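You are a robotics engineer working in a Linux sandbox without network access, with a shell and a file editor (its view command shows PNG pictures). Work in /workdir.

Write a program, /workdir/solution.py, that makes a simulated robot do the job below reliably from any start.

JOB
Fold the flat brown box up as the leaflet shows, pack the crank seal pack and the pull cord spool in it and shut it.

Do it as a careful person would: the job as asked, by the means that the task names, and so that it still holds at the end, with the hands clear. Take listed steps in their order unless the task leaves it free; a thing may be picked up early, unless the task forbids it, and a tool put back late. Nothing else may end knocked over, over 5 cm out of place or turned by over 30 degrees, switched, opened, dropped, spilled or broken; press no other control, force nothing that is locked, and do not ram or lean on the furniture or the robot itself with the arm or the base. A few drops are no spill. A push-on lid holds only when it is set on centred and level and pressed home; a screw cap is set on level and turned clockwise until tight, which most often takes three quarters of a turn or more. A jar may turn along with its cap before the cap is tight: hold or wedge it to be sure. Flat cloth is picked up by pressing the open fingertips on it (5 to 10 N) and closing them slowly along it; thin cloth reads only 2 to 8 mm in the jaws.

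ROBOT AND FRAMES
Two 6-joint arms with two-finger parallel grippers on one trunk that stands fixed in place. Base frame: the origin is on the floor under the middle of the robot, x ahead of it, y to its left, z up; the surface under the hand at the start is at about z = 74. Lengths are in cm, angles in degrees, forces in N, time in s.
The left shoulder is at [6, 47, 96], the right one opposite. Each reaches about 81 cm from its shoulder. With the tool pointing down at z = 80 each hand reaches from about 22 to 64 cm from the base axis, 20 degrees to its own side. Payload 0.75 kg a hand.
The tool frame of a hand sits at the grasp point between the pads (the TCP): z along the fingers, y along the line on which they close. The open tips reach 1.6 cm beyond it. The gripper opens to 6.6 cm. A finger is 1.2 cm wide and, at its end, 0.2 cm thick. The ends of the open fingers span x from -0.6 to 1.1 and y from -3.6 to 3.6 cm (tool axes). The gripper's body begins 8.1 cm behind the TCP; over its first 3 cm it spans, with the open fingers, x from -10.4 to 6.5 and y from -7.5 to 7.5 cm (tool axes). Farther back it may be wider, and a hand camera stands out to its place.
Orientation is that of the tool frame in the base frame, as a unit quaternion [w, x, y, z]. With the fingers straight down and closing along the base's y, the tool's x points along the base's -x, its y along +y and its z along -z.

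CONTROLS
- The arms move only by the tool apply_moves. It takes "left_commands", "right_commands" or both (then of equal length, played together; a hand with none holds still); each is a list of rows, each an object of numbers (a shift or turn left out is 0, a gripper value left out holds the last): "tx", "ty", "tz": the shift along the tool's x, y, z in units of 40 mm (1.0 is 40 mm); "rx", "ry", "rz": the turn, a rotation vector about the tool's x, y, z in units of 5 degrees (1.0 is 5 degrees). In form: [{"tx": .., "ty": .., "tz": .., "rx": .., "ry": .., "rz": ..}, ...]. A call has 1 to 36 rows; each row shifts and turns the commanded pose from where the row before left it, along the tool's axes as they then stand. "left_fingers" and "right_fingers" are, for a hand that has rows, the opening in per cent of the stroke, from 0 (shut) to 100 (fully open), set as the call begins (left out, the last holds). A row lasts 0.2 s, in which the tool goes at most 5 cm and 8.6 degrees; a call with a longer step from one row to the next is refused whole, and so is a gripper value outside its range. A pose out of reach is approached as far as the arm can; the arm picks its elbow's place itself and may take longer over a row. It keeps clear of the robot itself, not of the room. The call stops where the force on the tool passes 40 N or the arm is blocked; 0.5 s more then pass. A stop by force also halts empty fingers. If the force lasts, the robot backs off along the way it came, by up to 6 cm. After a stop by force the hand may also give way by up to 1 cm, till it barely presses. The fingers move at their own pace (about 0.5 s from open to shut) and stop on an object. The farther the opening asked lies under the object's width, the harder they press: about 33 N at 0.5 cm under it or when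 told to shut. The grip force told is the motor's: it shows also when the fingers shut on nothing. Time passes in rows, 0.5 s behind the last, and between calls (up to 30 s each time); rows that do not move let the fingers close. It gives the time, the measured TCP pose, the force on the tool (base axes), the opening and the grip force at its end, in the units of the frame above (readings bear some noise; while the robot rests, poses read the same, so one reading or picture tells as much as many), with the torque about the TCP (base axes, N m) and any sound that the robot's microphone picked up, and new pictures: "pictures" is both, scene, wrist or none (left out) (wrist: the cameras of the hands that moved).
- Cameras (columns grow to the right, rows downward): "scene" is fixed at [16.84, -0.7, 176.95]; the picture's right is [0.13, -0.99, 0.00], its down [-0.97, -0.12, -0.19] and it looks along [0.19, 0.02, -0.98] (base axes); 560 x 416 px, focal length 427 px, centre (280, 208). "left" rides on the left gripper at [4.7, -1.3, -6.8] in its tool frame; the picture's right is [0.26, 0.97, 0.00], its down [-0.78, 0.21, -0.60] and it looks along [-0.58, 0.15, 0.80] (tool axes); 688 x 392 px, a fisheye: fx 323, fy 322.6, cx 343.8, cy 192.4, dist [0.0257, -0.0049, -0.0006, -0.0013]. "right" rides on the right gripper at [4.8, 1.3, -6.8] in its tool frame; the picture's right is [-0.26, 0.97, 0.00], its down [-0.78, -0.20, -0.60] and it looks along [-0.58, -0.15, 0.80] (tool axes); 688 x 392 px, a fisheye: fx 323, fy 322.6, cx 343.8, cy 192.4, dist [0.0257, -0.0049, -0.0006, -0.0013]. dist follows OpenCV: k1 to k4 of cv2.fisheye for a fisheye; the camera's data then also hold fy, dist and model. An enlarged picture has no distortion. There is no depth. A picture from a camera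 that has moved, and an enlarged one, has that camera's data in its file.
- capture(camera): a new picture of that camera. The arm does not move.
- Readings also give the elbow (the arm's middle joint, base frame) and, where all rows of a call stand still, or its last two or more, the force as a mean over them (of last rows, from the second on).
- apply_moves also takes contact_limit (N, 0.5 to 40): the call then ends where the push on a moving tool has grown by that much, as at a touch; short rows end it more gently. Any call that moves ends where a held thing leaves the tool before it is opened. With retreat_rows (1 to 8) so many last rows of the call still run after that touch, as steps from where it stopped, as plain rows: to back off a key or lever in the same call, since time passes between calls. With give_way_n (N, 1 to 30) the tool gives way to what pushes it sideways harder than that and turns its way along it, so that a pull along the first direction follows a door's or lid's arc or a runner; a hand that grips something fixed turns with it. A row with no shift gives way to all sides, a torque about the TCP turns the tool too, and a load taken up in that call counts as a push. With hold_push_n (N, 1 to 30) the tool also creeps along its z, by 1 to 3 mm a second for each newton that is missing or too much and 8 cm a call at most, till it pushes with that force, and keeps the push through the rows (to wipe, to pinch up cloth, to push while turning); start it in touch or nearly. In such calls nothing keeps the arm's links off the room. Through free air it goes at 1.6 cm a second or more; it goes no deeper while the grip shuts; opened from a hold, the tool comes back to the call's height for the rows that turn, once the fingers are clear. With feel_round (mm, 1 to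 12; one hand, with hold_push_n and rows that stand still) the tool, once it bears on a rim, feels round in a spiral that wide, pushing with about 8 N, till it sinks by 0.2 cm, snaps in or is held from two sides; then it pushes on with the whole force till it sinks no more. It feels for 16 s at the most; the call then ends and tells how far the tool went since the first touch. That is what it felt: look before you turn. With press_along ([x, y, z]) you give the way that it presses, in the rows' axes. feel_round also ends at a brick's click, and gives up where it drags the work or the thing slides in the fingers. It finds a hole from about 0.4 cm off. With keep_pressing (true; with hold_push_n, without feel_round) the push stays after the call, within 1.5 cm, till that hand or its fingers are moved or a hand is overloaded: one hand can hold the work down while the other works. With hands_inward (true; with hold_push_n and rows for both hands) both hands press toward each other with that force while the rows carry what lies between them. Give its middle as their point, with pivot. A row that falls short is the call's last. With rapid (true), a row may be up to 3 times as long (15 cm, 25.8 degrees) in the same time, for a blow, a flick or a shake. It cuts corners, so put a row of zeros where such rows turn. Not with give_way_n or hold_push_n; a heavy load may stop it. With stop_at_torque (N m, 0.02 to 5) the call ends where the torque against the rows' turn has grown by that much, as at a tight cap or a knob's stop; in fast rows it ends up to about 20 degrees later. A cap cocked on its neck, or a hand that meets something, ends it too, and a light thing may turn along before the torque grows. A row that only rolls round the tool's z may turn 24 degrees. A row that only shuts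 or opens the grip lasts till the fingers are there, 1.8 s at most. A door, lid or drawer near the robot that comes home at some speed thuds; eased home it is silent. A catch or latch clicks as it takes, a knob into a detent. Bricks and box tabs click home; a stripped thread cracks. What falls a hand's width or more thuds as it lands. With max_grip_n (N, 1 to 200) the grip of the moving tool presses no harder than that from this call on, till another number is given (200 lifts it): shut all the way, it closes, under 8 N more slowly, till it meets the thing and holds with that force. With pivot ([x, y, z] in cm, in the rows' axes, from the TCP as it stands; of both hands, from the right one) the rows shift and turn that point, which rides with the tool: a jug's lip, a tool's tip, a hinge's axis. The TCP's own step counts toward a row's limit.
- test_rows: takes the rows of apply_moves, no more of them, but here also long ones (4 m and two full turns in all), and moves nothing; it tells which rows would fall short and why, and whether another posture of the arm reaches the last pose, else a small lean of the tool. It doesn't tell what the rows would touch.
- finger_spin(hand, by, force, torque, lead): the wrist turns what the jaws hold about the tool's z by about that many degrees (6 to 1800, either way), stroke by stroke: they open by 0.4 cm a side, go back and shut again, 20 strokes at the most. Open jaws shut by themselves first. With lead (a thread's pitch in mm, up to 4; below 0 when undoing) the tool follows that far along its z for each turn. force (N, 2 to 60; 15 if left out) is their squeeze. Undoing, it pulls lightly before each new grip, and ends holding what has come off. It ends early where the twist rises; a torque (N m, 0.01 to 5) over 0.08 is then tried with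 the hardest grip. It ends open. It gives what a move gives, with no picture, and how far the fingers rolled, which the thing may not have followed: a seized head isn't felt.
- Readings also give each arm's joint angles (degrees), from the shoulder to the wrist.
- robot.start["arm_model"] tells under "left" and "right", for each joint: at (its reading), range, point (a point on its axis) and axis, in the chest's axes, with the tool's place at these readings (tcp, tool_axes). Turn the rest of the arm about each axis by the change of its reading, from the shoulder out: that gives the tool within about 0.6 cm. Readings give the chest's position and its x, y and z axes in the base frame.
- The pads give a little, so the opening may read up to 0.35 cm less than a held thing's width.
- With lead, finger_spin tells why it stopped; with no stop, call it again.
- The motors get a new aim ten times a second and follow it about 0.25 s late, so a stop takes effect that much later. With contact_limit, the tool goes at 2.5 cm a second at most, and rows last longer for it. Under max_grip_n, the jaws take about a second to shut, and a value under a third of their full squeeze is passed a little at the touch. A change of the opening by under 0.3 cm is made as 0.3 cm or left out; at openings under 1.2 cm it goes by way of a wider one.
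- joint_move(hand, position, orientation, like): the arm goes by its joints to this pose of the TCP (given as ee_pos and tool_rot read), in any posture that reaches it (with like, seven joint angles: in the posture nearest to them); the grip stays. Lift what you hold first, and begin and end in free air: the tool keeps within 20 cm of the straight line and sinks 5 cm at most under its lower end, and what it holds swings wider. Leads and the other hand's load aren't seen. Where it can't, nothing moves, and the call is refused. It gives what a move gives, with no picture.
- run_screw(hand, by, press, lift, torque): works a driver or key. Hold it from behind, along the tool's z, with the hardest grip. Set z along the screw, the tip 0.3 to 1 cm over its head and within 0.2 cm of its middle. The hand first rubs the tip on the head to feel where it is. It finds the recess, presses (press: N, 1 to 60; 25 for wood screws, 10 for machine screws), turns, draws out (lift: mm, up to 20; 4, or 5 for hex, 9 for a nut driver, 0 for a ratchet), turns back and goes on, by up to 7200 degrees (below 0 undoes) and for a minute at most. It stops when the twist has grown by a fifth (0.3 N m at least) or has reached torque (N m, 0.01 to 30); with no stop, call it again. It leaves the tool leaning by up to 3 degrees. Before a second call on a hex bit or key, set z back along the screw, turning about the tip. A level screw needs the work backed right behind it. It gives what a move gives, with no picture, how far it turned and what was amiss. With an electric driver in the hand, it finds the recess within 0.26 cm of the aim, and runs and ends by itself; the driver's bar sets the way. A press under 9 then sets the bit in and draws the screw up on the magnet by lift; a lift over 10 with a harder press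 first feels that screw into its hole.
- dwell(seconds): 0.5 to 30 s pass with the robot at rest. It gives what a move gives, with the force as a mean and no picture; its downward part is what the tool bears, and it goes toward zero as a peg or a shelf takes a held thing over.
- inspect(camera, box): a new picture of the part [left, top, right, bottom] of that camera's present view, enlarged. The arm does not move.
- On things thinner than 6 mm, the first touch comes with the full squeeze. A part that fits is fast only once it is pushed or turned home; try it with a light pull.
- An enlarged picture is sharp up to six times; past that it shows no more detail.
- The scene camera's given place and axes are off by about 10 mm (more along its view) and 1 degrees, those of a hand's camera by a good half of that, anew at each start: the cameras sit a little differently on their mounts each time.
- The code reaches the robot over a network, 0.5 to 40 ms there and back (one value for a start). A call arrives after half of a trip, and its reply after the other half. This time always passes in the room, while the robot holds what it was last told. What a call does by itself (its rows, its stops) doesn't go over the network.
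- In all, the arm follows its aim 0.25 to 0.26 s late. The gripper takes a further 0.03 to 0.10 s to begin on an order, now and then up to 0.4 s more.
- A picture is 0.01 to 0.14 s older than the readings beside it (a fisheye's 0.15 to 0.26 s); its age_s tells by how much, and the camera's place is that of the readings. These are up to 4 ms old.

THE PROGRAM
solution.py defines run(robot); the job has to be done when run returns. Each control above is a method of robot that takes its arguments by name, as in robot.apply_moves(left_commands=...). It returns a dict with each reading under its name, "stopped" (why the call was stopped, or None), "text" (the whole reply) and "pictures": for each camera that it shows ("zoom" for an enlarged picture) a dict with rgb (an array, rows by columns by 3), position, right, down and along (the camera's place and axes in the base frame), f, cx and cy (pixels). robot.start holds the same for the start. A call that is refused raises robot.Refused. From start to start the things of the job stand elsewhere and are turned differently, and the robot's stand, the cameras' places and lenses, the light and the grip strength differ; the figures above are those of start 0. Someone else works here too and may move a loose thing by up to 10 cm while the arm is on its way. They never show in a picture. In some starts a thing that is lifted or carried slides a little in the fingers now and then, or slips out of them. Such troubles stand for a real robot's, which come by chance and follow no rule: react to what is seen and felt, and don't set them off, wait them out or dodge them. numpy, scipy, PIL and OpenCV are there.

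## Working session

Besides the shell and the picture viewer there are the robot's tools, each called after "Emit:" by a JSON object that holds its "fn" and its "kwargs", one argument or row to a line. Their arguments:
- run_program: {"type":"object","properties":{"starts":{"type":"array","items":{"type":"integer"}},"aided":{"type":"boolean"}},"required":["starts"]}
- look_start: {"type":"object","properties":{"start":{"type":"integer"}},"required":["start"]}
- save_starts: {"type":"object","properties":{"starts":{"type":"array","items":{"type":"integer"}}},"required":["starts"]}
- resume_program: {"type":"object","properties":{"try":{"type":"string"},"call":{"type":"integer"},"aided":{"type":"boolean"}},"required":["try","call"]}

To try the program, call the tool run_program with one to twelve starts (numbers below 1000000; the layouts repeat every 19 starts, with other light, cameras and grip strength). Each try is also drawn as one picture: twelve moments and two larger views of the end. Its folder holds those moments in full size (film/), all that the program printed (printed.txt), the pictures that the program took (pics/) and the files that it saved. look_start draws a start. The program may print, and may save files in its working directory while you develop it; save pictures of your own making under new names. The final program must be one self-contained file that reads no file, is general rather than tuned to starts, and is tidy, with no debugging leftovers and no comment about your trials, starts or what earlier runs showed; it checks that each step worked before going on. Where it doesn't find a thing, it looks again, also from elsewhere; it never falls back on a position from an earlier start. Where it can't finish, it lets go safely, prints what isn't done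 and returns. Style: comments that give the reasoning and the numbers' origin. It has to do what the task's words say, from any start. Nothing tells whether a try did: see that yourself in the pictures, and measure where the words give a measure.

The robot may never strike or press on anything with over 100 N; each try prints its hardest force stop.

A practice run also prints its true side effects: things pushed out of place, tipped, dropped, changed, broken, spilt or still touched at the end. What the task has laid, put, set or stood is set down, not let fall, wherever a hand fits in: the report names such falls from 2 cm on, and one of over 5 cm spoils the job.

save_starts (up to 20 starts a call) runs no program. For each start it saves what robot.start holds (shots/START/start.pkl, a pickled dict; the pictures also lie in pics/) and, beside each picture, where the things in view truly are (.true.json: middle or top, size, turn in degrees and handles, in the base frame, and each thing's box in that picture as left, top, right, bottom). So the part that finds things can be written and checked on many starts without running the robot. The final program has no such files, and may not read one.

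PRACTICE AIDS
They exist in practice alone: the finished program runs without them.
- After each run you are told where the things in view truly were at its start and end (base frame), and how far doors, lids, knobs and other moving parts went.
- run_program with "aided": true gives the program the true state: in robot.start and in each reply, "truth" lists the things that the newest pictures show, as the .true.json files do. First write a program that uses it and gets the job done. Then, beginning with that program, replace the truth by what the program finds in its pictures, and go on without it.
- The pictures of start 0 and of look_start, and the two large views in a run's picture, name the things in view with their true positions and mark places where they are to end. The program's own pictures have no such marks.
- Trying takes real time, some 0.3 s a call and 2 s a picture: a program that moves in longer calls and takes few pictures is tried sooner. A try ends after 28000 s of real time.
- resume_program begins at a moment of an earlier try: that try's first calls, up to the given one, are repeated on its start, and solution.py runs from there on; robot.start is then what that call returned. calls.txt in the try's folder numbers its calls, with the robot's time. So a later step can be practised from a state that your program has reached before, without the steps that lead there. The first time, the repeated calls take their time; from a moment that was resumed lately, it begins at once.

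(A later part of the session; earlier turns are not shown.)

```bash
cd /workdir && cat src/e_find.py src/e_room.py src/f_rig.py
```

```text
from e_scene import *  #dev


# ---------------------------------------------------------------- finding things

# Seen from above, the table is mapped in cells of half a centimetre over this stretch.
CELL = 0.5
MAP_X, MAP_Y = np.arange(0, 90, CELL), np.arange(-70, 80, CELL)
# The leaflet is a board 42 x 32.8 that stands on its long edge and leans back by 36 degrees.
LEAFLET_SIZE, LEAFLET_AXES = vec(42, 32.8), axes((-cosd(36), 0, sind(36)), (sind(36), 0, cosd(36)))
PACK, SPOOL = "crank seal pack", "pull cord spool"
# The pack is a 10 x 5 x 1.8 carton, the spool a disc 5.2 across and 2 high.
CORNERS = {PACK: grid((-5, 0, 5), (-2.5, 2.5), (0, 1.8)),
           SPOOL: np.array([(2.6 * cosd(a), 2.6 * sind(a), z) for a in range(0, 360, 15) for z in (0, 2)])}


def from_above(shots, value, height=0.0):
    """value(picture) laid out on the table's map, summed over shots (picture, camera pose)."""
    points = grid(MAP_X, MAP_Y, [TABLE + height])
    total = np.zeros(len(points), np.float32)
    for picture, pose in shots:
        rays = points - pose[0]
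        # Grazing rays meet the table too far from where they are thought to.
        usable = (rays @ pose[1][:, 2] > 1) & (-rays[:, 2] > 0.3 * np.linalg.norm(rays, axis=1))
        total += usable * picture.sample(np.float32(value(picture)), picture.project(points, pose), 0)
    return total.reshape(len(MAP_X), len(MAP_Y))


def map_points(mask):
    i, j = np.nonzero(mask)
    return np.c_[MAP_X[i], MAP_Y[j]]


def disc(size):
    return cv2.getStructuringElement(cv2.MORPH_ELLIPSE, (size, size))


def find_table(shots):
    """The convex outline of all the blue that was seen, leaving out specks under 2.5 cm."""
    blue = cv2.morphologyEx(np.uint8(from_above(shots, lambda p: p.table) > 0.5), cv2.MORPH_OPEN, disc(5))
    if blue.sum() * CELL ** 2 < 500:
        return None
    return outline_planes(cv2.approxPolyDP(cv2.convexHull(np.float32(map_points(blue))), 0.7, True)[:, 0])


def find_blank(shots):
    """Where the flat blank's shape fits best (x, y, yaw), or None if it fits nowhere."""
    half = int(38 / CELL)
    seen = np.clip(from_above(shots, lambda p: 1.0 * p.card - p.table, CARD), -1, 1)
    seen = cv2.copyMakeBorder(seen, half, half, half, half, cv2.BORDER_CONSTANT, value=0)
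    best = (0.3, None)
    for yaw in range(-180, 180, 3):
        shape = np.zeros((2 * half + 1,) * 2, np.uint8)
        for panel in PANELS.values():
            outline = vec(panel[3]) @ rot_z(yaw)[:2, :2].T / CELL + half
            cv2.fillPoly(shape, [np.int32(np.round(outline[:, ::-1] * 16))], 1, shift=4)
        # Card just inside the outline and table just outside it count alike, so that a plain
        # brown floor or wall scores nothing; a perfect match scores 1.
        outer, inner = cv2.dilate(shape, disc(13)) - shape, shape - 0.8 * cv2.erode(shape, disc(13))
        pattern = np.float32(inner / inner.sum() - outer / outer.sum()) / 2
        _, score, _, (j, i) = cv2.minMaxLoc(cv2.matchTemplate(seen, pattern, cv2.TM_CCORR))
        if score > best[0]:
            best = (score, vec(MAP_X[i], MAP_Y[j], yaw))
    return best[1]


def find_leaflet(shots):
    """The middle of the leaflet's lower edge and its turn, from its white margin; None if unseen."""
    def rim(grow):
        corners = vec((-1, -1), (1, -1), (1, 1), (-1, 1)) * (LEAFLET_SIZE / 2 + grow) + (0, LEAFLET_SIZE[1] / 2)
        along = np.linspace(corners, np.roll(corners, -1, 0), 14, endpoint=False).reshape(-1, 2)
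        return flat_points(along) @ LEAFLET_AXES.T

    def score(places, band):
        total = 0
        for (picture, pose), white in zip(shots, whites):
            def seen(points):
                pixels = picture.project(placed(places, points), pose)
                return picture.sample(white, pixels, 0).mean(1)
            total = total + seen(rim(-band)) - seen(rim(band))
        return total / len(shots)

    whites = [cv2.GaussianBlur(np.float32(p.white - 0.5 * p.table), (0, 0), 1.5) for p, _ in shots]
    places = grid(np.arange(30, 82, 3), np.arange(-45, 66, 3), np.arange(-60, 61, 10))
    place = places[score(places, 2.5).argmax()]
    for band in (2.5, 0.8):
        place = climb(lambda x: score(x[None], band)[0], place, (band, band, 2 * band))
    return place if score(place[None], 0.8)[0] > 0.1 else None


def find_thing(name, shots, table, floor=0.0):
    """Where the pack or the spool lies (x, y, yaw) and what share of it shows; None if unseen."""
    top = CORNERS[name][:, 2].max()
    own = (lambda p: p.deep_blue) if name == PACK else (lambda p: p.orange)
    seen = from_above(shots, own, floor + top) > 0.5
    seen &= outside_by(table, grid(MAP_X, MAP_Y)).reshape(seen.shape) < 0
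    count, labels, stats, _ = cv2.connectedComponentsWithStats(cv2.morphologyEx(np.uint8(seen), cv2.MORPH_CLOSE, disc(5)))
    if count < 2 or stats[1:, cv2.CC_STAT_AREA].max() * CELL ** 2 < 6:
        return None
    blob = map_points(labels == 1 + stats[1:, cv2.CC_STAT_AREA].argmax())
    longest = np.linalg.eigh(np.cov(blob.T))[1][:, 1]
    # The pack's print is white; the cord between the spool's flanges counts neither way.
    colours = [own(p) | p.white if name == PACK else own(p) for p, _ in shots]
    values = [np.float32(c) - (p.table | p.card) for c, (p, _) in zip(colours, shots)]

    def cover(place, images):
        """The images' sum over the thing's outline, and that outline's area."""
        total = area = 0
        for (picture, pose), image in zip(shots, images):
            pixels = picture.project(placed(place[None], CORNERS[name] + (0, 0, floor))[0], pose)
            mask = np.zeros(image.shape, np.uint8)
            cv2.fillConvexPoly(mask, cv2.convexHull(np.int32(np.round(pixels * 16))), 1, shift=4)
            total += image[mask > 0].sum()
            area += cv2.contourArea(cv2.convexHull(np.float32(pixels)))
        return total, area

    place = climb(lambda x: cover(x, values)[0], (*blob.mean(0), atan2d(longest[1], longest[0])),
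                  (0.8, 0.8, 8 * (name == PACK)), 4)
    total, area = cover(place, colours)
    return place, total / max(area, 1)
from e_find import *  #dev


# ---------------------------------------------------------------- keeping clear

def finger_balls(opening, depths):
    """Points (as balls of no size) on both fingers' long edges, so far behind their ends."""
    d = vec(depths)[:, None]
    x = np.hstack([-0.08 - 0.353 * d, 0.9 + 0.208 * d])
    y = opening / 2 + np.hstack([0.096 * d, 0.256 + 0.41 * d])
    return np.array([(x[k, i], s * y[k, j], 1.6 - d[k, 0], 0)
                     for k in range(len(d)) for i in (0, 1) for j in (0, 1) for s in (1, -1)])


@functools.lru_cache(None)
def hand_shape(hand, opening):
    """Balls (x, y, z, radius in the tool frame) that cover the fingers, rail, camera, motor and wrist."""
    balls = [(x, s * (opening / 2 + 1.5), z, 1.3) for s in (1, -1) for x in (-1.3, 0, 1.5) for z in (-5, -7)]
    balls += [(x, y, -9.1, 1.3) for x in (-0.8, 0.8) for y in np.linspace(-6.5, 6.5, 7)]
    balls += [(5.3, -1.3 * SIDE[hand], -8.3, 1.2), (3.2, -1.3 * SIDE[hand], -9, 1.0)]
    balls += [(-1.2, 0, -12, 3.2), (-5.2, 0, -13, 2.0), (-8.7, 0, -12.3, 3.0), (0, 0, -16.3, 4.2), (0, 0, -20, 3.6)]
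    return np.vstack([balls, finger_balls(opening, np.arange(0, 5.7, 0.8))])


def hand_balls(hand, pose, opening):
    balls = hand_shape(hand, round(opening, 1))
    return np.c_[pose[0] + balls[:, :3] @ pose[1].T, balls[:, 3]]


def arm_balls(arm, q, opening):
    """The hand and forearm at motor angles q as balls in the base frame."""
    elbow, wrist, R = arm.chain(q + arm.offsets(q))
    t = np.linspace(0.15, 1, 7)[:, None]
    return np.vstack([hand_balls(arm.name, (wrist + R[:, 2] * HAND, R), opening),
                      np.c_[wrist + t * (elbow - wrist), np.full(7, 3.4)]])


def ball_gaps(balls, others):
    return (cdist(balls[:, :3], others[:, :3]) - others[:, 3]).min(1) - balls[:, 3]


def deck_gaps(points):
    """The robot refuses to bring a hand within x < 17.9 and z < 83.5, where its own deck is."""
    dx, dz = points[..., 0] - 17.9, points[..., 2] - 83.5
    return np.where((dx > 0) | (dz > 0), np.hypot(np.maximum(dx, 0), np.maximum(dz, 0)), np.maximum(dx, dz))


def thing_gaps(name, place, points):
    p, R = on_table(place)
    local = (points - p) @ R
    if name == PACK:
        aside = np.linalg.norm(np.maximum(np.abs(local[..., :2]) - (5, 2.5), 0), axis=-1)
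    else:
        aside = np.maximum(np.linalg.norm(local[..., :2], axis=-1) - 2.6, 0)
    return np.hypot(aside, np.maximum(local[..., 2] - 2, 0))


class Room:
    """The table and what stands on it besides the box."""

    def __init__(self):
        self.table, self.leaflet = None, None
        self.things = {}    # the pack and the spool, while they lie outside the box: name: place

    def board(self):
        return compose(on_table(self.leaflet), (np.zeros(3), LEAFLET_AXES))

    def leaflet_gaps(self, points):
        """Distance from the leaflet and its stand, which takes up 20 cm behind it."""
        if self.leaflet is None:
            return np.full(points.shape[:-1], np.inf)
        p, R = self.board()
        local, (width, height) = (points - p) @ R, LEAFLET_SIZE
        return np.linalg.norm(local - np.clip(local, (-width / 2, 0, -20), (width / 2, height, 0)), axis=-1)

    def fixed_gaps(self, points):
        """Distance from what a hand has to go round; beyond the shoulders, walls may stand."""
        return np.min([deck_gaps(points), self.leaflet_gaps(points) - 1, 62 - points[..., 1]], 0)

    def backdrop(self, picture, pose):
        """The picture at half size: +1 for card that may be the box's, -1 where it surely isn't.

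        Walls, floor and the leaflet's drawings are brown too, so they count for nothing.
        """
        rows, columns = picture.light[::2, ::2].shape
        pixels = grid(2 * np.arange(rows), 2 * np.arange(columns))[:, ::-1]
        ground = picture.on_plane(pixels, TABLE, pose)
        over_table = outside_by(self.table, ground) < -1 if self.table else True
        on_board = np.zeros(len(ground), bool)
        if self.leaflet is not None:
            p, R = self.board()
            eye, end = (pose[0] - p) @ R, (ground - p) @ R
            met = eye + (end - eye) * (eye[2] / np.maximum(eye[2] - end[:, 2:], 1e-3))
            on_board = (end[:, 2] < 0) & (np.abs(met[:, 0]) < LEAFLET_SIZE[0] / 2 + 2) & (met[:, 1] < LEAFLET_SIZE[1] + 2)
        card, table, white = (mask[::2, ::2].ravel() for mask in (picture.card, picture.table, picture.white))
        return (np.float32(card & over_table & ~on_board) - (table | white & on_board)).reshape(rows, columns)
from e_room import *  #dev


# ---------------------------------------------------------------- moving

def station(point, R, push=(0, 0, 0), contact=TIP):
    """A tool pose that brings `contact` (tool frame) to a point, and the push of the fingers there."""
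    return (vec(point) - R @ contact, R), vec(push)


def in_room(place, *stations):
    """Stations of a thing's frame in the base frame, with the thing at this place."""
    frame = on_table(place)
    return [(compose(frame, pose), frame[1] @ push) for pose, push in stations]


class Act:
    """What a hand does in one go, in the frame of what it works on.

    It comes to `start` through free air with the jaws `opening` wide and then runs its legs.
    `helper` is the start and opening of the other hand, if that joins in.
    """

    def __init__(self, hand, start, opening, helper=None):
        self.hand, self.legs = hand, []
        self.starts = {hand: (start, opening), **({OTHER[hand]: helper} if helper else {})}

    def then(self, speed, *stations, other=None, opening=None, **options):
        """Add a leg through stations, at `speed` cm a row; options are those of Rig.perform."""
        paths = {self.hand: stations, **({OTHER[self.hand]: other} if other else {})}
        self.legs.append((speed, paths, opening, options))
        return self

    def poses(self, hand):
        """Every pose of one hand, with its opening."""
        (pose, _), opening = self.starts[hand]
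        poses = [(pose, opening)]
        for _, paths, width, _ in self.legs:
            opening = opening if width is None or hand != self.hand else width
            poses += [(pose, opening) for pose, _ in paths.get(hand, ())]
        return poses

    def balls(self, hand, first=0):
        """The room that one hand takes up, thinned out to one ball a cubic centimetre."""
        balls = np.vstack([hand_balls(hand, *pose) for pose in self.poses(hand)[first:]])
        return balls[np.unique(np.round(balls), axis=0, return_index=True)[1]]


class Rig:
    """Both arms, moved by true poses, and the cameras."""

    def __init__(self, robot):
        self.robot, self.reply = robot, robot.start
        self.arms = {hand: Arm(hand, robot.start) for hand in HANDS}
        self.scene, self.room = Scene(self.arms), Room()
        self.clicks = 0
        self.holding = None    # the act by which a hand is pressing the box down

    def take(self, reply):
        self.reply = reply
        self.clicks += sum(line.count("click") for line in reply["text"].splitlines() if "heard" in line)
        for arm in self.arms.values():
            arm.read(reply)

    def play(self, paths, fingers=None, wait=0, free=False, **options):
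        """Run paths (hand: list of motor angles and push) together; False if they were cut short.

        fingers gives openings in cm; wait adds rows at rest; free says that nothing is touched
        on the way, so that the joints' lag can be learned from it.
        """
        count = max(max(len(path) for path in paths.values()) + wait, 1)
        paths = {hand: list(path) or [(self.arms[hand].goal, self.arms[hand].push)] for hand, path in paths.items()}
        paths = {hand: path + path[-1:] * (count - len(path)) for hand, path in paths.items()}
        for hand, width in (fingers or {}).items():
            options[hand + "_fingers"] = float(np.clip(100 * width / OPEN, 0, 100))
        before = {hand: self.arms[hand].q for hand in paths}
        for i in range(0, count, 36):
            rows = {hand + "_commands": self.arms[hand].rows(path[i:i + 36]) for hand, path in paths.items()}
            self.take(self.robot.apply_moves(**rows, **options))
            trace(self, paths)  #dev
            if self.reply["stopped"] or "out of reach" in self.reply["text"]:
                for hand in paths:
                    self.arms[hand].resync()
                return False
        if free:
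            for hand in paths:
                self.arms[hand].learn_lag(self.arms[hand].q - before[hand])
        return True

    def path(self, hand, stations, speed, turn):
        """A path through stations of the base frame, in straight lines."""
        arm = self.arms[hand]
        path = [(arm.goal, arm.push)]
        for pose, push in stations:
            q, before = path[-1]
            leg = arm.straight(q, pose, speed, turn)
            # A push grows by 3 N a row at most.
            leg += leg[-1:] * (int(norm(push - before) / 3) + 1 - len(leg))
            path += [(q, before + (push - before) * (i + 1) / len(leg)) for i, q in enumerate(leg)]
        return path[1:]

    def move(self, speed, stations, turn=7.0, **options):
        """Take the hands through their stations (hand: list) at `speed` cm and `turn` degrees a row."""
        return self.play({hand: self.path(hand, way, speed, turn) for hand, way in stations.items()}, **options)

    def perform(self, act, place):
        """Run an act's legs on a thing at this place; False as soon as one goes wrong.

        Besides the options of `play`, a leg may have `relax` (stop pushing first, where the
        hand now is) and `grip` (the least and greatest opening that means "held").
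        """
        arm = self.arms[act.hand]
        for speed, paths, opening, options in act.legs:
            options = dict(options, fingers=None if opening is None else {act.hand: opening})
            least, most = options.pop("grip", (-1, 99))
            if options.pop("relax", False):
                arm.goal, arm.push = arm.q.copy(), np.zeros(3)
            stations = {hand: in_room(place, *way) for hand, way in paths.items()}
            if not self.move(speed, stations, **options) or not least <= arm.opening <= most:
                return False
        return True

    def back_off(self, hand, opening):
        """Stop pushing, let go, and draw the fingers out the way they point, then upward."""
        arm = self.arms[hand]
        arm.goal, arm.push = arm.q.copy(), np.zeros(3)
        self.play({hand: []})
        self.play({hand: []}, {hand: opening}, wait=2, max_grip_n=200)
        for back, up in ((4, 0), (2, 5), (0, 3)):
            p, R = arm.true_pose(arm.goal)
            pose = p - back * R[:, 2] + up * UP, R
            if arm.motor_angles(pose, arm.goal) is not None and self.room.fixed_gaps(pose[0] - 10 * R[:, 2]) > 3:
                self.move(1.2, {hand: [(pose, np.zeros(3))]})

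    def from_other(self, hand, balls):
        other = self.arms[OTHER[hand]]
        return ball_gaps(balls, arm_balls(other, other.goal, other.opening))

    def clearance(self, hand, angles, opening):
        """For each set of motor angles, how far the arm stays from everything (cm)."""
        balls = np.vstack([arm_balls(self.arms[hand], q, opening) for q in angles])
        points, (p, R) = balls[:, :3], on_table(self.scene.place)
        gaps = [*card_gaps((points - p) @ R, self.scene.angles).values(), points[:, 2] - TABLE,
                *(thing_gaps(*thing, points) for thing in self.room.things.items()), self.room.fixed_gaps(points) + 1]
        gaps = np.minimum(np.min(gaps, 0) - balls[:, 3], self.from_other(hand, balls) - 0.5)
        return gaps.reshape(len(angles), -1).min(1)

    def route(self, hand, q1, opening):
        """Joint sweeps from where the hand is to q1 that keep 2.5 cm clear, or nearly; else None."""
        arm = self.arms[hand]
        q0 = arm.goal

        def raised(q, back, up):
            p, R = arm.true_pose(q)
            return arm.motor_angles((p - back * R[:, 2] + up * UP, R), q)

        def slack(vias):
            path = [q for a, b in zip([q0] + vias, vias + [q1]) for q, _ in arm.sweep(a, b, 2.5, 10)]
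            tips = np.array([arm.fk(q)[0] for q in path])
            # Near its two ends the way may be as tight as they are.
            wanted = np.min([np.minimum(2.5, gap - 0.3 + 0.2 * np.linalg.norm(tips - arm.fk(q)[0], axis=1))
                             for q, gap in zip((q0, q1), ends)], 0)
            return (self.clearance(hand, path, opening) - wanted).min()

        ends = self.clearance(hand, (q0, q1), opening)
        rises = ((0, 0), (6, 0), (0, 7), (6, 7), (4, 14))
        lists = [[raised(q, *rise) for q, rise in ((q0, a), (q1, b)) if any(rise)] for a in rises for b in rises]
        lists = sorted((vias for vias in lists if all(q is not None for q in vias)), key=len)
        middle = (q0 + q1) / 2
        detours = [q for q in (raised(middle, 0, 12), raised(middle, 10, 15), arm.rest) if q is not None]
        lists += [vias[:1] + [q] + vias[1:] for q in detours for vias in lists if len(vias) != 1]
        best = (-np.inf, None)
        for vias in lists:
            best = max(best, (slack(vias), vias), key=lambda b: b[0])
            if best[0] >= 0:
                break
        if best[0] > -1.2:
            return [row for a, b in zip([q0] + best[1], best[1] + [q1]) for row in arm.sweep(a, b)]

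    def travel(self, hand, q, opening=OPEN, polite=False):
        """Bring a hand through free air to motor angles q; an idle other hand makes way, unless `polite`."""
        arm, other = self.arms[hand], OTHER[hand]
        if np.abs(q - arm.goal).max() < 0.5 and abs(opening - arm.opening) < 0.3:
            return
        crowded = self.from_other(hand, arm_balls(arm, q, opening)).min() < 0.5
        rows = None if crowded else self.route(hand, q, opening)
        if rows is None and not polite and not self.is_holding(other):
            self.retire(other)
            rows = self.route(hand, q, opening)
        if rows is None:
            raise Trouble(f"no free way for the {hand} hand")
        if not self.play({hand: rows}, {hand: opening}, free=True):
            self.back_off(hand, opening)
            raise Trouble(f"the {hand} hand was stopped on its way")

    def retire(self, hand):
        self.travel(hand, self.arms[hand].rest, polite=True)

    def is_holding(self, hand):
        return self.holding is not None and self.holding.hand == hand

    def make_way(self, hand, poses):
        """Send the other hand off if it is idle and within 2 cm of these poses (with openings) of this one."""
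        arm = self.arms[hand]
        balls = np.vstack([arm_balls(arm, arm.ik(pose), opening) for pose, opening in poses])
        if self.from_other(hand, balls).min() < 2 and not self.is_holding(OTHER[hand]):
            self.retire(OTHER[hand])

    def approach(self, act, place):
        """Bring the act's hands to their starts."""
        if len(act.starts) == 1:
            self.make_way(act.hand, [(compose(on_table(place), pose), w) for pose, w in act.poses(act.hand)])
        for hand, (start, opening) in act.starts.items():
            q = self.arms[hand].motor_angles(in_room(place, start)[0][0])
            if q is None:
                raise Trouble(f"the {hand} hand cannot reach its work")
            self.travel(hand, q, opening)

    def let_go(self):
        """Lift the hand that holds the box down."""
        if self.holding is not None:
            hand, arm = self.holding.hand, self.arms[self.holding.hand]
            p, R = arm.true_pose()
            poses = [(p + up * UP, R) for up in (0.3, 8.5)]
            self.make_way(hand, [(pose, arm.opening) for pose in poses])
            self.holding = None
            self.move(2, {hand: [(pose, np.zeros(3)) for pose in poses]})

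    def viewpoints(self, hand, target, distance=26):
        """Motor angles from which the hand's camera sees a point well, each with its line of sight."""
        arm = self.arms[hand]
        sights = [-UP] + [rot_z(a) @ rot_y(tilt) @ -UP for tilt in (22, 42) for a in range(0, 360, 45)]
        found = []
        for sight in sights:
            for spin in range(0, 360, 45):
                # The fingers fill the picture's lower half, so the point is put 15 degrees above its middle.
                camera = target - distance * sight, axes(sight, (cosd(spin), sind(spin), 0)) @ rot_x(-15)
                q = arm.motor_angles(compose(camera, invert(arm.mount())))
                if q is not None and spare(q) > 1.5 and abs(q[3]) < 120:
                    found.append((q, sight))
        gaps = self.clearance(hand, [q for q, _ in found], OPEN) if found else []
        return [view for view, gap in zip(found, gaps) if gap > 3]

    def views(self, *cameras):
        return [View(c, self.robot.capture(camera=c)["pictures"][c], self.arms.get(c)) for c in cameras]

    def shots(self, views):
        return [(view.picture, view.world_pose(self.scene.state)) for view in views]

    def tip(self, hand):
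        """Where the middle of the fingertips truly is, in the box frame."""
        p, R = compose(invert(on_table(self.scene.place)), self.arms[hand].true_pose())
        return p + R @ TIP
```

```bash
cd /workdir && cat src/g_acts.py src/h_steps.py
```

```text
from f_rig import *  #dev


# ---------------------------------------------------------------- the folds
#
# A crease springs back to about 0.62 * (its greatest angle) - 4 degrees, once that angle has
# been held for 3.5 s (17 rows). So whatever has to stay square by itself is bent to some 155.
# The table is slippery: one hand presses the box down while the other works on it.

def mark(s):
    return "+" if s > 0 else "-"


def pad_corner(R, outward):
    """The lowest point on the pad of that open finger which lies toward `outward` (tool frame)."""
    return TIP + (-0.49 * np.sign(round(R[2, 0], 1)), OPEN / 2 * np.sign(R[:, 1] @ outward), 0)


class Swing:
    """Stations for one open finger's pad that follows a panel round a crease on the table."""

    def __init__(self, R, hinge, outward):
        self.R, self.hinge, self.outward = R, vec(*hinge, 0), vec(*outward, 0)
        self.pad = pad_corner(R, self.outward)

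    def at(self, out, up, push=(0, 0, 0)):
        return station(self.hinge + out * self.outward + up * UP, self.R, push, self.pad)

    def arc(self, angle, radius, inward=0.0, onward=0.0, sink=0.0):
        c, s = cosd(angle), sind(angle)
        push = (-inward * c - onward * s) * self.outward + (onward * c - inward * s) * UP
        return self.at(radius * c, radius * s - sink, push)


@functools.lru_cache(None)
def hold(hand, point, leans, force, opening=0.0):
    """Press on the flat card. Open jaws, with their two tips, also keep it from turning."""
    def at(z, push=0):
        return station((*point, z), attitude(*leans), (0, 0, -push))
    return Act(hand, at(9), opening).then(2, at(1.5), free=True).then(0.5, at(CARD), at(CARD, force))


def pry(hand, swing, radius, height, end, force):
    """Lift a panel by its free edge, which is `height` above the table.

    No finger fits under flat card. So a pad that leans like a ramp is pressed against the edge,
    hard enough for friction to carry it, and goes up the arc with it. The tip is held down while
    that push builds up, or it would ride over the edge.
    """
    begin = np.degrees(np.arcsin(np.clip(height / radius, 0, 1)))
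    sink, down = min(height, 1.8), height < 0.5
    out, low = radius * cosd(begin) + 0.4, radius * sind(begin) - sink

    def lifted(a, share=1.0):
        return swing.arc(a, radius, share * force * np.interp(a, (15, 70), (1, 0.4)), share * min(0.18 * (a - begin), 3.5), sink)

    act = Act(hand, swing.at(radius + 0.8, 9), OPEN).then(2, swing.at(out, low + 1.2), free=True)
    act.then(0.4, swing.at(out, low, -2 * down * UP)).then(0.4, swing.arc(begin, radius, force, -7 * down, sink))
    act.then(0.4, *map(lifted, np.linspace(begin, end, 5)), wait=8)
    act.then(0.6, lifted(0.7 * end, 0.5), swing.arc(0.5 * end, radius + 0.2, sink=sink), swing.at(radius + 0.9, 2))
    return act.then(2, swing.at(radius + 0.9, 9), free=True)


def side_swing(hand, s, lean, roll):
    # Leaning 11 degrees keeps the idle finger off the card.
    own = SIDE[hand]
    return Swing(attitude(-11 * s, -lean * own, roll * own), (HALF_U * s, 2 * own), (s, 0))


def lift_side(hand, swing, angle):
    """Two strokes bring a side to about 30 degrees, from where a finger gets behind it."""
    return pry(hand, swing, 5.77, 5.77 * sind(max(angle, 0)), 30 if angle < 7 else 66, 14)


def fold_side(hand, swing, angle):
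    """Push a side over to 154 degrees. Its ears then lie on the walls and resist, hence 10 N."""
    out, low = 5.77 * cosd(angle) + 0.35, min(5.77 * sind(angle) - 1.5, 4)

    def over(a, push):
        return swing.arc(a - 3.5, 4.55, onward=push)

    act = Act(hand, swing.at(out + 0.8, 9), OPEN).then(1.5, swing.at(out + 0.8, low), free=True)
    act.then(0.5, swing.at(out, low), *(swing.arc(a, 5.77, 2, min(0.15 * (a - angle), 4), 1.4) for a in np.arange(angle + 8, 92, 13)))
    act.then(0.6, over(105, 4), over(120, 4.5), over(135, 6), over(146, 9), over(154, 10.5), wait=19)
    return act.then(0.9, over(135, 2), over(120, 2), over(100, 2), swing.at(2.85, 4.7), swing.at(2.85, 9))


def on_card(angles, panel, point, fingers, flip, **changes):
    """A station with the fingertips at a point of a panel, pointing as given in its frame."""
    p, R = fold({**angles, **changes})[panel]
    return station(p + R @ vec(point), R @ axes(fingers, (0, 0, flip)))


# One card between the pads reads 0.2, nothing 0.0.
ONE_CARD = (0.08, 0.45)


def bend(hand, grip, angle, most, rest, wide):
    """Take a panel by its faces and turn it about its crease; grip(angle, back) gives the stations.

    Pushing won't do here: the crease that the panel hangs from is softer than its own.
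    """
    act = Act(hand, grip(angle, 6), wide).then(1.5, grip(angle, 0), free=True)
    act.then(1, opening=0, wait=3, grip=ONE_CARD)
    act.then(0.7, *(grip(a, 0) for a in np.linspace(angle, most, 10)[1:]), wait=17, grip=ONE_CARD)
    act.then(0.7, *(grip(a, 0) for a in np.linspace(most, rest, 5)[1:]))
    return act.then(1, opening=2.6, wait=2).then(1.5, grip(rest, 6))


def fold_ear(hand, angles, s, t, flip):
    side, ear = "side" + mark(s), ("back ear" if t > 0 else "front ear") + mark(s)

    def grip(angle, back):
        return on_card(angles, ear, (s * (12.4 + 0.85 * back), t * 11.2, 0), (-s, 0, 0), flip, **{ear: angle, side: 87})

    # Folding the side has bent the ear backward by up to 30 degrees; the wide jaws gather it in.
    return bend(hand, grip, max(angles[ear], 2), 156, 88, 5.4)


def turn_wing(angles, s, tilt, flip):
    """A wing can be turned to 120 degrees in the grip; then the hand would meet the flap."""
    wing, fingers = "wing" + mark(s), vec(-s * sind(tilt), -cosd(tilt), 0)

    def grip(angle, back):
        return on_card(angles, wing, vec(s * 12.2, 24, 0) - 1.2 * back * fingers, fingers, flip, **{wing: angle})

    return bend("left", grip, angles[wing], 120, 68, 4)


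def pinch_wing(angles, s, tilt, flip):
    """Squeeze wing and lid together, 4.1 cm from their crease, to 166 degrees.

    That leaves the wing at about 94; under 87 it would jam on the side's top as the lid shuts.
    """
    lid = fold(angles)["lid"]

    def half(angle):
        return (180 - angle) / 2

    def width(angle):
        return 2 * (4.1 * sind(half(angle)) + CARD / 2 * cosd(half(angle)))

    def at(angle, back=0.0, v=23.3):
        c, n = cosd(half(angle)), sind(half(angle))
        middle = vec(-s * c, 0, n)
        R = axes(vec(0, -cosd(tilt), 0) + middle * sind(tilt), flip * vec(s * n, 0, c))
        corner = TIP + (0.49 * np.sign(R[:, 0] @ middle), 0, 0)
        point = vec(s * LID_HALF, v, 0) + middle * (4.1 * c - CARD / 2 * n - back)
        return station(lid[0] + lid[1] @ point, lid[1] @ R, contact=corner)

    first = 90 if angles["wing" + mark(s)] < 78 else 100
    act = Act("left", at(first, 4, 28), OPEN).then(1.2, at(first, 4), at(first, 1), free=True).then(0.6, at(first))
    for angle in np.linspace(first, 166, 5)[1:]:
        act.then(0.8, at(angle), opening=width(angle), wait=1 if angle < 166 else 17)
    return act.then(1, at(110), opening=OPEN).then(1.5, at(100, 3), at(100, 4, 29))


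def turn_flap(angles, tilt, flip):
    """The flap is left at under 60 degrees, so that it presses on the front wall from inside."""
    fingers = vec(sind(tilt), -cosd(tilt), 0)

    def grip(angle, back):
        return on_card(angles, "flap", vec(0, 32, 0) - back * fingers, fingers, flip, flap=angle)

    return bend("left", grip, angles["flap"], 105, 59, 4)


def raise_wall(hand, swing, length, radius, push):
    """Slip a finger under the lifted end of the front wall or the lid, `length` from the crease, and stand it up."""
    act = Act(hand, swing.at(length + 1.5, 7), OPEN).then(1.5, swing.at(length + 1.2, 2.5), free=True)
    act.then(0.5, swing.at(length + 1, 0.55), swing.at(length - 0.9, 0.55))
    rise = ((75 / radius, length - 1.5), (150 / radius + 3, (length + radius) / 2 - 0.8), (30, radius))
    act.then(0.9, *(swing.arc(a, r, onward=push) for a, r in rise))
    act.then(0.4 + radius / 20, *(swing.arc(a, radius, onward=push) for a in (45, 60, 75, 90, 98)), wait=15)
    return act.then(1.7, *(swing.arc(a, radius) for a in (78, 60, 42)), swing.arc(32, length + 2))


def roll_front(angles):
    """Roll the front wall over the ears and snap its tabs into their slots.

    One finger leads the inner wall round while the other, outside, keeps the front wall upright.
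    """
    def on_inner(turn, radius):
        top = vec(-HALF_V + 0.68 * sind(turn / 2), 6.07 + 0.68 * cosd(turn / 2))
        return top + radius * vec(sind(turn), cosd(turn)) + CARD / 2 * vec(-cosd(turn), sind(turn))

    def pad(point, tilt, opening=OPEN, turn=0.0, push=0.0):
        return station((0, *point), attitude(0, tilt, 0), push * vec(0, cosd(turn), -sind(turn)), TIP + (0, opening / 2, 0))

    def behind(angle, radius=10.3):
        return pad((-HALF_V - 0.5 - radius * cosd(angle), radius * sind(angle)), 35)

    def astride(z, push=0):
        return station((0, -7.33, z), attitude(0, 0, 0), (0, 0, -push))

    first = min(angles["front"], 60)
    act = Act("right", behind(first - 8, 15), OPEN).then(1.5, behind(first - 8))
    act.then(0.7, *map(behind, np.linspace(first, 88, 5)),
             *(pad(on_inner(turn, 4.6), 35 - turn / 18, OPEN, turn, 4) for turn in range(15, 91, 15)), wait=2)
    for turn, radius, tilt in ((110, 4.6, 20), (128, 4.6, 8), (146, 4.6, 0), (162, 4.4, -2)):
        point = on_inner(turn, radius)
        opening = (point[0] + 8.1) / cosd(tilt)
        act.then(0.5, pad(point, tilt, opening, turn, 3), opening=opening, wait=1)
    # The tabs drag on the bottom and lock unless the pinch also lifts them a little. Then a
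    # light grip slides down and takes the inner wall along till they click.
    act.then(0.12, astride(2.1), astride(2.7), opening=0, wait=3).then(0.5, opening=0, wait=4, max_grip_n=13)
    for z, push in ((2.5, 5), (2.3, 10), (2.1, 14), (1.8, 16)):
        act.then(0.3, astride(z, push), wait=1)
    return act.then(1, relax=True, wait=3).then(1, opening=3, wait=3, max_grip_n=200).then(1.5, astride(9))


def shut_lid(angles, lean, roll):
    """Shut the lid with the wings inside the sides and the flap inside the front wall.

    The open left hand takes the back wall and the lid like a V-block. The right first keeps the
    box from sliding away, then tucks the flap in, and at last presses the lid home.
    `gape` is the lid's angle above level.
    """
    def left(point, push=(0, 0)):
        return station((0, *point), attitude(0, -lean, 0), (0, *push), TIP - (0, OPEN / 2 + 0.13, 0))

    def right(point, push=0):
        return station((0, *point), attitude(0, 50, roll), (0, push, 0))

    def press(z, push=0):
        return station((0, -5.5, z), attitude(0, 25, roll), (0, 0, -push))

    def under(angle, radius):
        return left(vec(HALF_V, CARD / 2) + radius * vec(cosd(angle), sind(angle)) + CARD / 2 * vec(sind(angle), -cosd(angle)))

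    def along(gape, distance, above=CARD / 2):
        return distance * vec(-cosd(gape), sind(gape)) + above * vec(sind(gape), cosd(gape))

    hinge = vec(HALF_V, 5.94)

    def on_lid(gape, distance, push=6):
        return left(hinge + along(gape, distance), along(gape, 0, -push))

    def on_flap(gape, flap, off=0.25):
        return hinge + along(gape, LID_LENGTH, 0) + along(gape - flap, 3.2, off)

    def steady(gape):
        return on_lid(gape, 4.3 / cosd(gape))

    first, flap = angles["back"] + 0.7 * angles["lid"], angles["flap"]
    act = Act("left", under(first - 14, 27), OPEN, helper=(right((-11, 7)), 0.0))
    act.then(1.2, under(first - 14, 24), under(first - 12, 18), other=[right((-8, 4.3))], free=True)
    act.then(1.2, *(under(a, r) for a, r in ((first, 18), (max(first, 55), 17), (70, 14.5), (82, 12), (90, 10.7))))
    act.then(0.4, *(on_lid(gape, 4.9) for gape in (75, 60, 50, 40, 34, 30)))
    act.then(1.5, other=[right((-12, 6)), right(on_flap(30, flap, 2) - (3, 0)), right(on_flap(30, flap, 1.5))])
    for gape, angle, push in ((30, flap, 0), (30, 75, 0), (30, 92, 3), (30, 112, 5), (25, 112, 5), (20, 110, 4), (16, 104, 3)):
        act.then(0.5, steady(gape), other=[right(on_flap(gape, angle), push)])
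    act.then(1, steady(12), other=[right((-12, 9))]).then(1, other=[press(11), press(9.5)])
    act.then(0.3, steady(1), other=[press(6.05, 7)], wait=22)
    act.then(1, left((6, 10)), left((10, 16)))
    return act.then(1, other=[press(6.3), press(12)])


def grip_side(hand, angles, s, lean, flip):
    """Take a standing side by its top, to slide the box."""
    def at(u):
        return on_card(angles, "side" + mark(s), (s * u, 2 * SIDE[hand], 0), (-s * cosd(lean), -SIDE[hand] * sind(lean), 0), flip)
    return Act(hand, at(19), 3).then(1.5, at(13.4), free=True).then(1, opening=0, wait=3, grip=ONE_CARD)


def above_thing(tilt, z, spot=(0, 0, 0)):
    """The jaws across a thing's width, z above its foot; `tilt` leans the hand along its length."""
    return station((spot[0], spot[1], z + 0.5 * abs(sind(tilt))), rot_z(spot[2]) @ attitude(tilt, 0, 0))


# The pack is 5 wide and the spool 5.2; the pads give by up to 0.35.
ONE_THING = (4.3, 5.6)
# Carrying heights of the fingertips: clear of the other thing, and of the box's walls.
CARRY_LOW, CARRY_HIGH = 3.7, 8.0


def pick_up(hand, tilt, floor):
    act = Act(hand, above_thing(tilt, CARRY_HIGH), OPEN).then(1.5, above_thing(tilt, floor + 3), free=True)
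    act.then(0.5, above_thing(tilt, floor + 0.45), contact_limit=20)
    return act.then(1, opening=0, wait=6, max_grip_n=25, grip=ONE_THING)


def set_down(hand, tilt, floor, spot=(0, 0, 0)):
    act = Act(hand, above_thing(tilt, CARRY_HIGH, spot), 5.2)
    act.then(1.2, above_thing(tilt, floor + 1.8, spot), grip=ONE_THING).then(0.4, above_thing(tilt, floor + 0.35, spot), wait=1)
    return act.then(1, opening=6.2, wait=3, max_grip_n=200).then(1.2, above_thing(tilt, CARRY_HIGH + 1, spot))
from g_acts import *  #dev


# ---------------------------------------------------------------- the leaflet's steps

class Step:
    """One step of the job.

    ways(angles) lists the ways to do it, the best first, as (hold or None, act). `result` has
    the angles that it should leave, first those of the creases that it works on (`worked` of
    them), which are then measured to `within` degrees. gain(angles) is how far the step has
    got; it is repeated till that reaches `wanted`, and after `tries` goes `least` will do.
    """

    def __init__(self, name, ways, result, wanted, least=None, gain=None, worked=1, within=2.5, tries=4):
        self.name, self.ways, self.result, self.within, self.tries = name, ways, result, within, tries
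        self.creases = list(result)[:worked]
        self.gain = gain or (lambda angles: angles[self.creases[0]])
        self.wanted, self.least = wanted, wanted if least is None else least


def side_steps(s):
    side, name = "side" + mark(s), "the far side" if s > 0 else "the near side"

    def ways(stroke):
        return lambda angles: [
            (hold(OTHER[hand], (-3.5 * s, -3 * own), leans, 22), stroke(hand, side_swing(hand, s, lean, roll), angles[side]))
            for lean in (18, 33) for roll in (-90, 90) for hand, own in SIDE.items()
            for leans in ((3 + 7 * s, 32 * own, 0), (15, 48 * own, 90 * own))]

    # Under 86 degrees, the ears stand in the way of the front wall's roll.
    return [Step("lift " + name, ways(lift_side), {side: 32}, 25, within=4, tries=7),
            Step("fold up " + name, ways(fold_side), {side: 88, "front ear" + mark(s): -22, "back ear" + mark(s): -22},
                 86, 83, within=1, tries=3)]


def ear_step(s, t):
    def ways(angles):
        holds = {"left": [hold("left", (0, 15), (0, -25, 0), 15), hold("left", (-3 * s, 22), (10, -35, 0), 15)],
                 "right": [hold("right", (0, -15), (0, 25, 0), 15), hold("right", (-4 * s, -18), (10, 40, 90), 15)]}
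        acts = [fold_ear(hand, angles, s, t, flip) for hand in HANDS for flip in (1, -1)]
        return [(holds[OTHER[act.hand]][i], act) for i in (0, 1) for act in acts]

    # Once in, an ear is card against card to the cameras: they only show that it is no longer out.
    ear = ("back ear" if t > 0 else "front ear") + mark(s)
    return Step(f"fold in the {'far' if s > 0 else 'near'} {ear[:-1]}", ways, {ear: 87}, 70, within=None)


def edge_height(panel, v):
    return lambda angles: on_panel(angles, panel, 0, v)[2] - CARD / 2


def front_steps():
    held = hold("left", (0, 4.5), (0, -40, 0), 20)
    height = edge_height("inner", -19.77)

    def lift(angles):
        # The inner wall bends at its two top creases, 6.2 cm from its edge.
        return [(held, pry("right", Swing(attitude(0, 14, 0), (0, -13.57), (0, -1)), 6.2, height(angles), 50, 12))]

    def stand(angles):
        return [(held, raise_wall("right", Swing(attitude(0, 40, 0), (0, -HALF_V), (0, -1)), 12.12, 9.5, 2.5))]

    return [Step("lift the front wall's edge", lift, {"top": 13, "inner": 3}, 1.0, gain=height, within=4, tries=7),
            Step("stand the front wall up", stand, {"front": 45, "top": 13, "inner": 3}, 33, within=4),
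            Step(ROLL, lambda angles: [(held, roll_front(angles))], {"front": 90, "top": 83, "inner": 96}, 85, within=2)]


def back_steps():
    holds = [hold("right", (0, -1), leans, 20) for leans in ((0, 15, 0), (15, 25, 0))]
    height = edge_height("flap", 32.67)

    def lift(angles):
        acts = [pry("left", Swing(attitude(0, -14, roll), (0, 27.17), (0, 1)), 5.5, height(angles), 45, 10.5) for roll in (0, 180)]
        return [(held, act) for act in acts for held in holds]

    def stand(angles):
        acts = [raise_wall("left", Swing(attitude(0, -35, roll), (0, HALF_V), (0, 1)), 25.02, 21.5, 1) for roll in (0, 180)]
        return [(held, act) for act in acts for held in holds]

    return [Step("lift the lid's edge", lift, {"flap": 16}, 1.0, gain=height, within=4, tries=7),
            Step("stand the back wall up", stand, {"back": 36, "flap": 17, "lid": 0}, 24, within=1.5)]


def lid_holds(v, force):
    return [hold("right", (0, v), (0, lean, roll), force, OPEN) for lean in (22, 31) for roll in (90, -90)]


def wing_steps(s):
    wing, name = "wing" + mark(s), "the far wing" if s > 0 else "the near wing"

    def ways(stroke, tilts):
        return lambda angles: [(held, act) for act in [stroke(angles, s, tilt, -1) for tilt in tilts] for held in lid_holds(1, 26)]

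    return [Step("turn up " + name, ways(turn_wing, (30, 20) if s > 0 else (15, 25)), {wing: 65}, 52, within=4),
            Step("fold in " + name, ways(pinch_wing, (14, 22)), {wing: 94.5, "back": 32}, 89.5, 86.5, within=1.5)]


def flap_step():
    def ways(angles):
        return [(held, act) for act in [turn_flap(angles, tilt, -1) for tilt in (25, 12, 35)] for held in lid_holds(-1.5, 22)]
    return Step("fold in the lid's flap", ways, {"flap": 57}, 45, within=3)


# Where the things go (u, v, turn): clear of each other, the fingers, the wings and the flap.
SPOTS_IN_BOX = {PACK: (-2.4, 0.4, 90), SPOOL: (3.9, 0.2, 0)}


def pack_step(name):
    u, v, turn = SPOTS_IN_BOX[name]
    acts = [set_down("right", tilt, CARD, (u, v, turn + flip)) for tilt in (0, 15, -15) for flip in (0, 180)]
    return Step(name, lambda angles: [(None, act) for act in acts], {}, 0)


def shut_step():
    return Step("shut the lid", lambda angles: [(None, shut_lid(angles, 48, roll)) for roll in (90, -90)],
                {"lid": 91, "back": 89, "flap": 86}, 176, 172, gain=lambda angles: angles["lid"] + angles["back"],
                worked=2, within=2, tries=3)


ROLL = "roll the front wall over the ears"


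def all_steps(first_side):
    return [*side_steps(first_side), *side_steps(-first_side), *(ear_step(s, t) for t in (-1, 1) for s in (1, -1)),
            *front_steps(), *back_steps(), *wing_steps(1), *wing_steps(-1), flap_step(),
            pack_step(PACK), pack_step(SPOOL), shut_step()]
```

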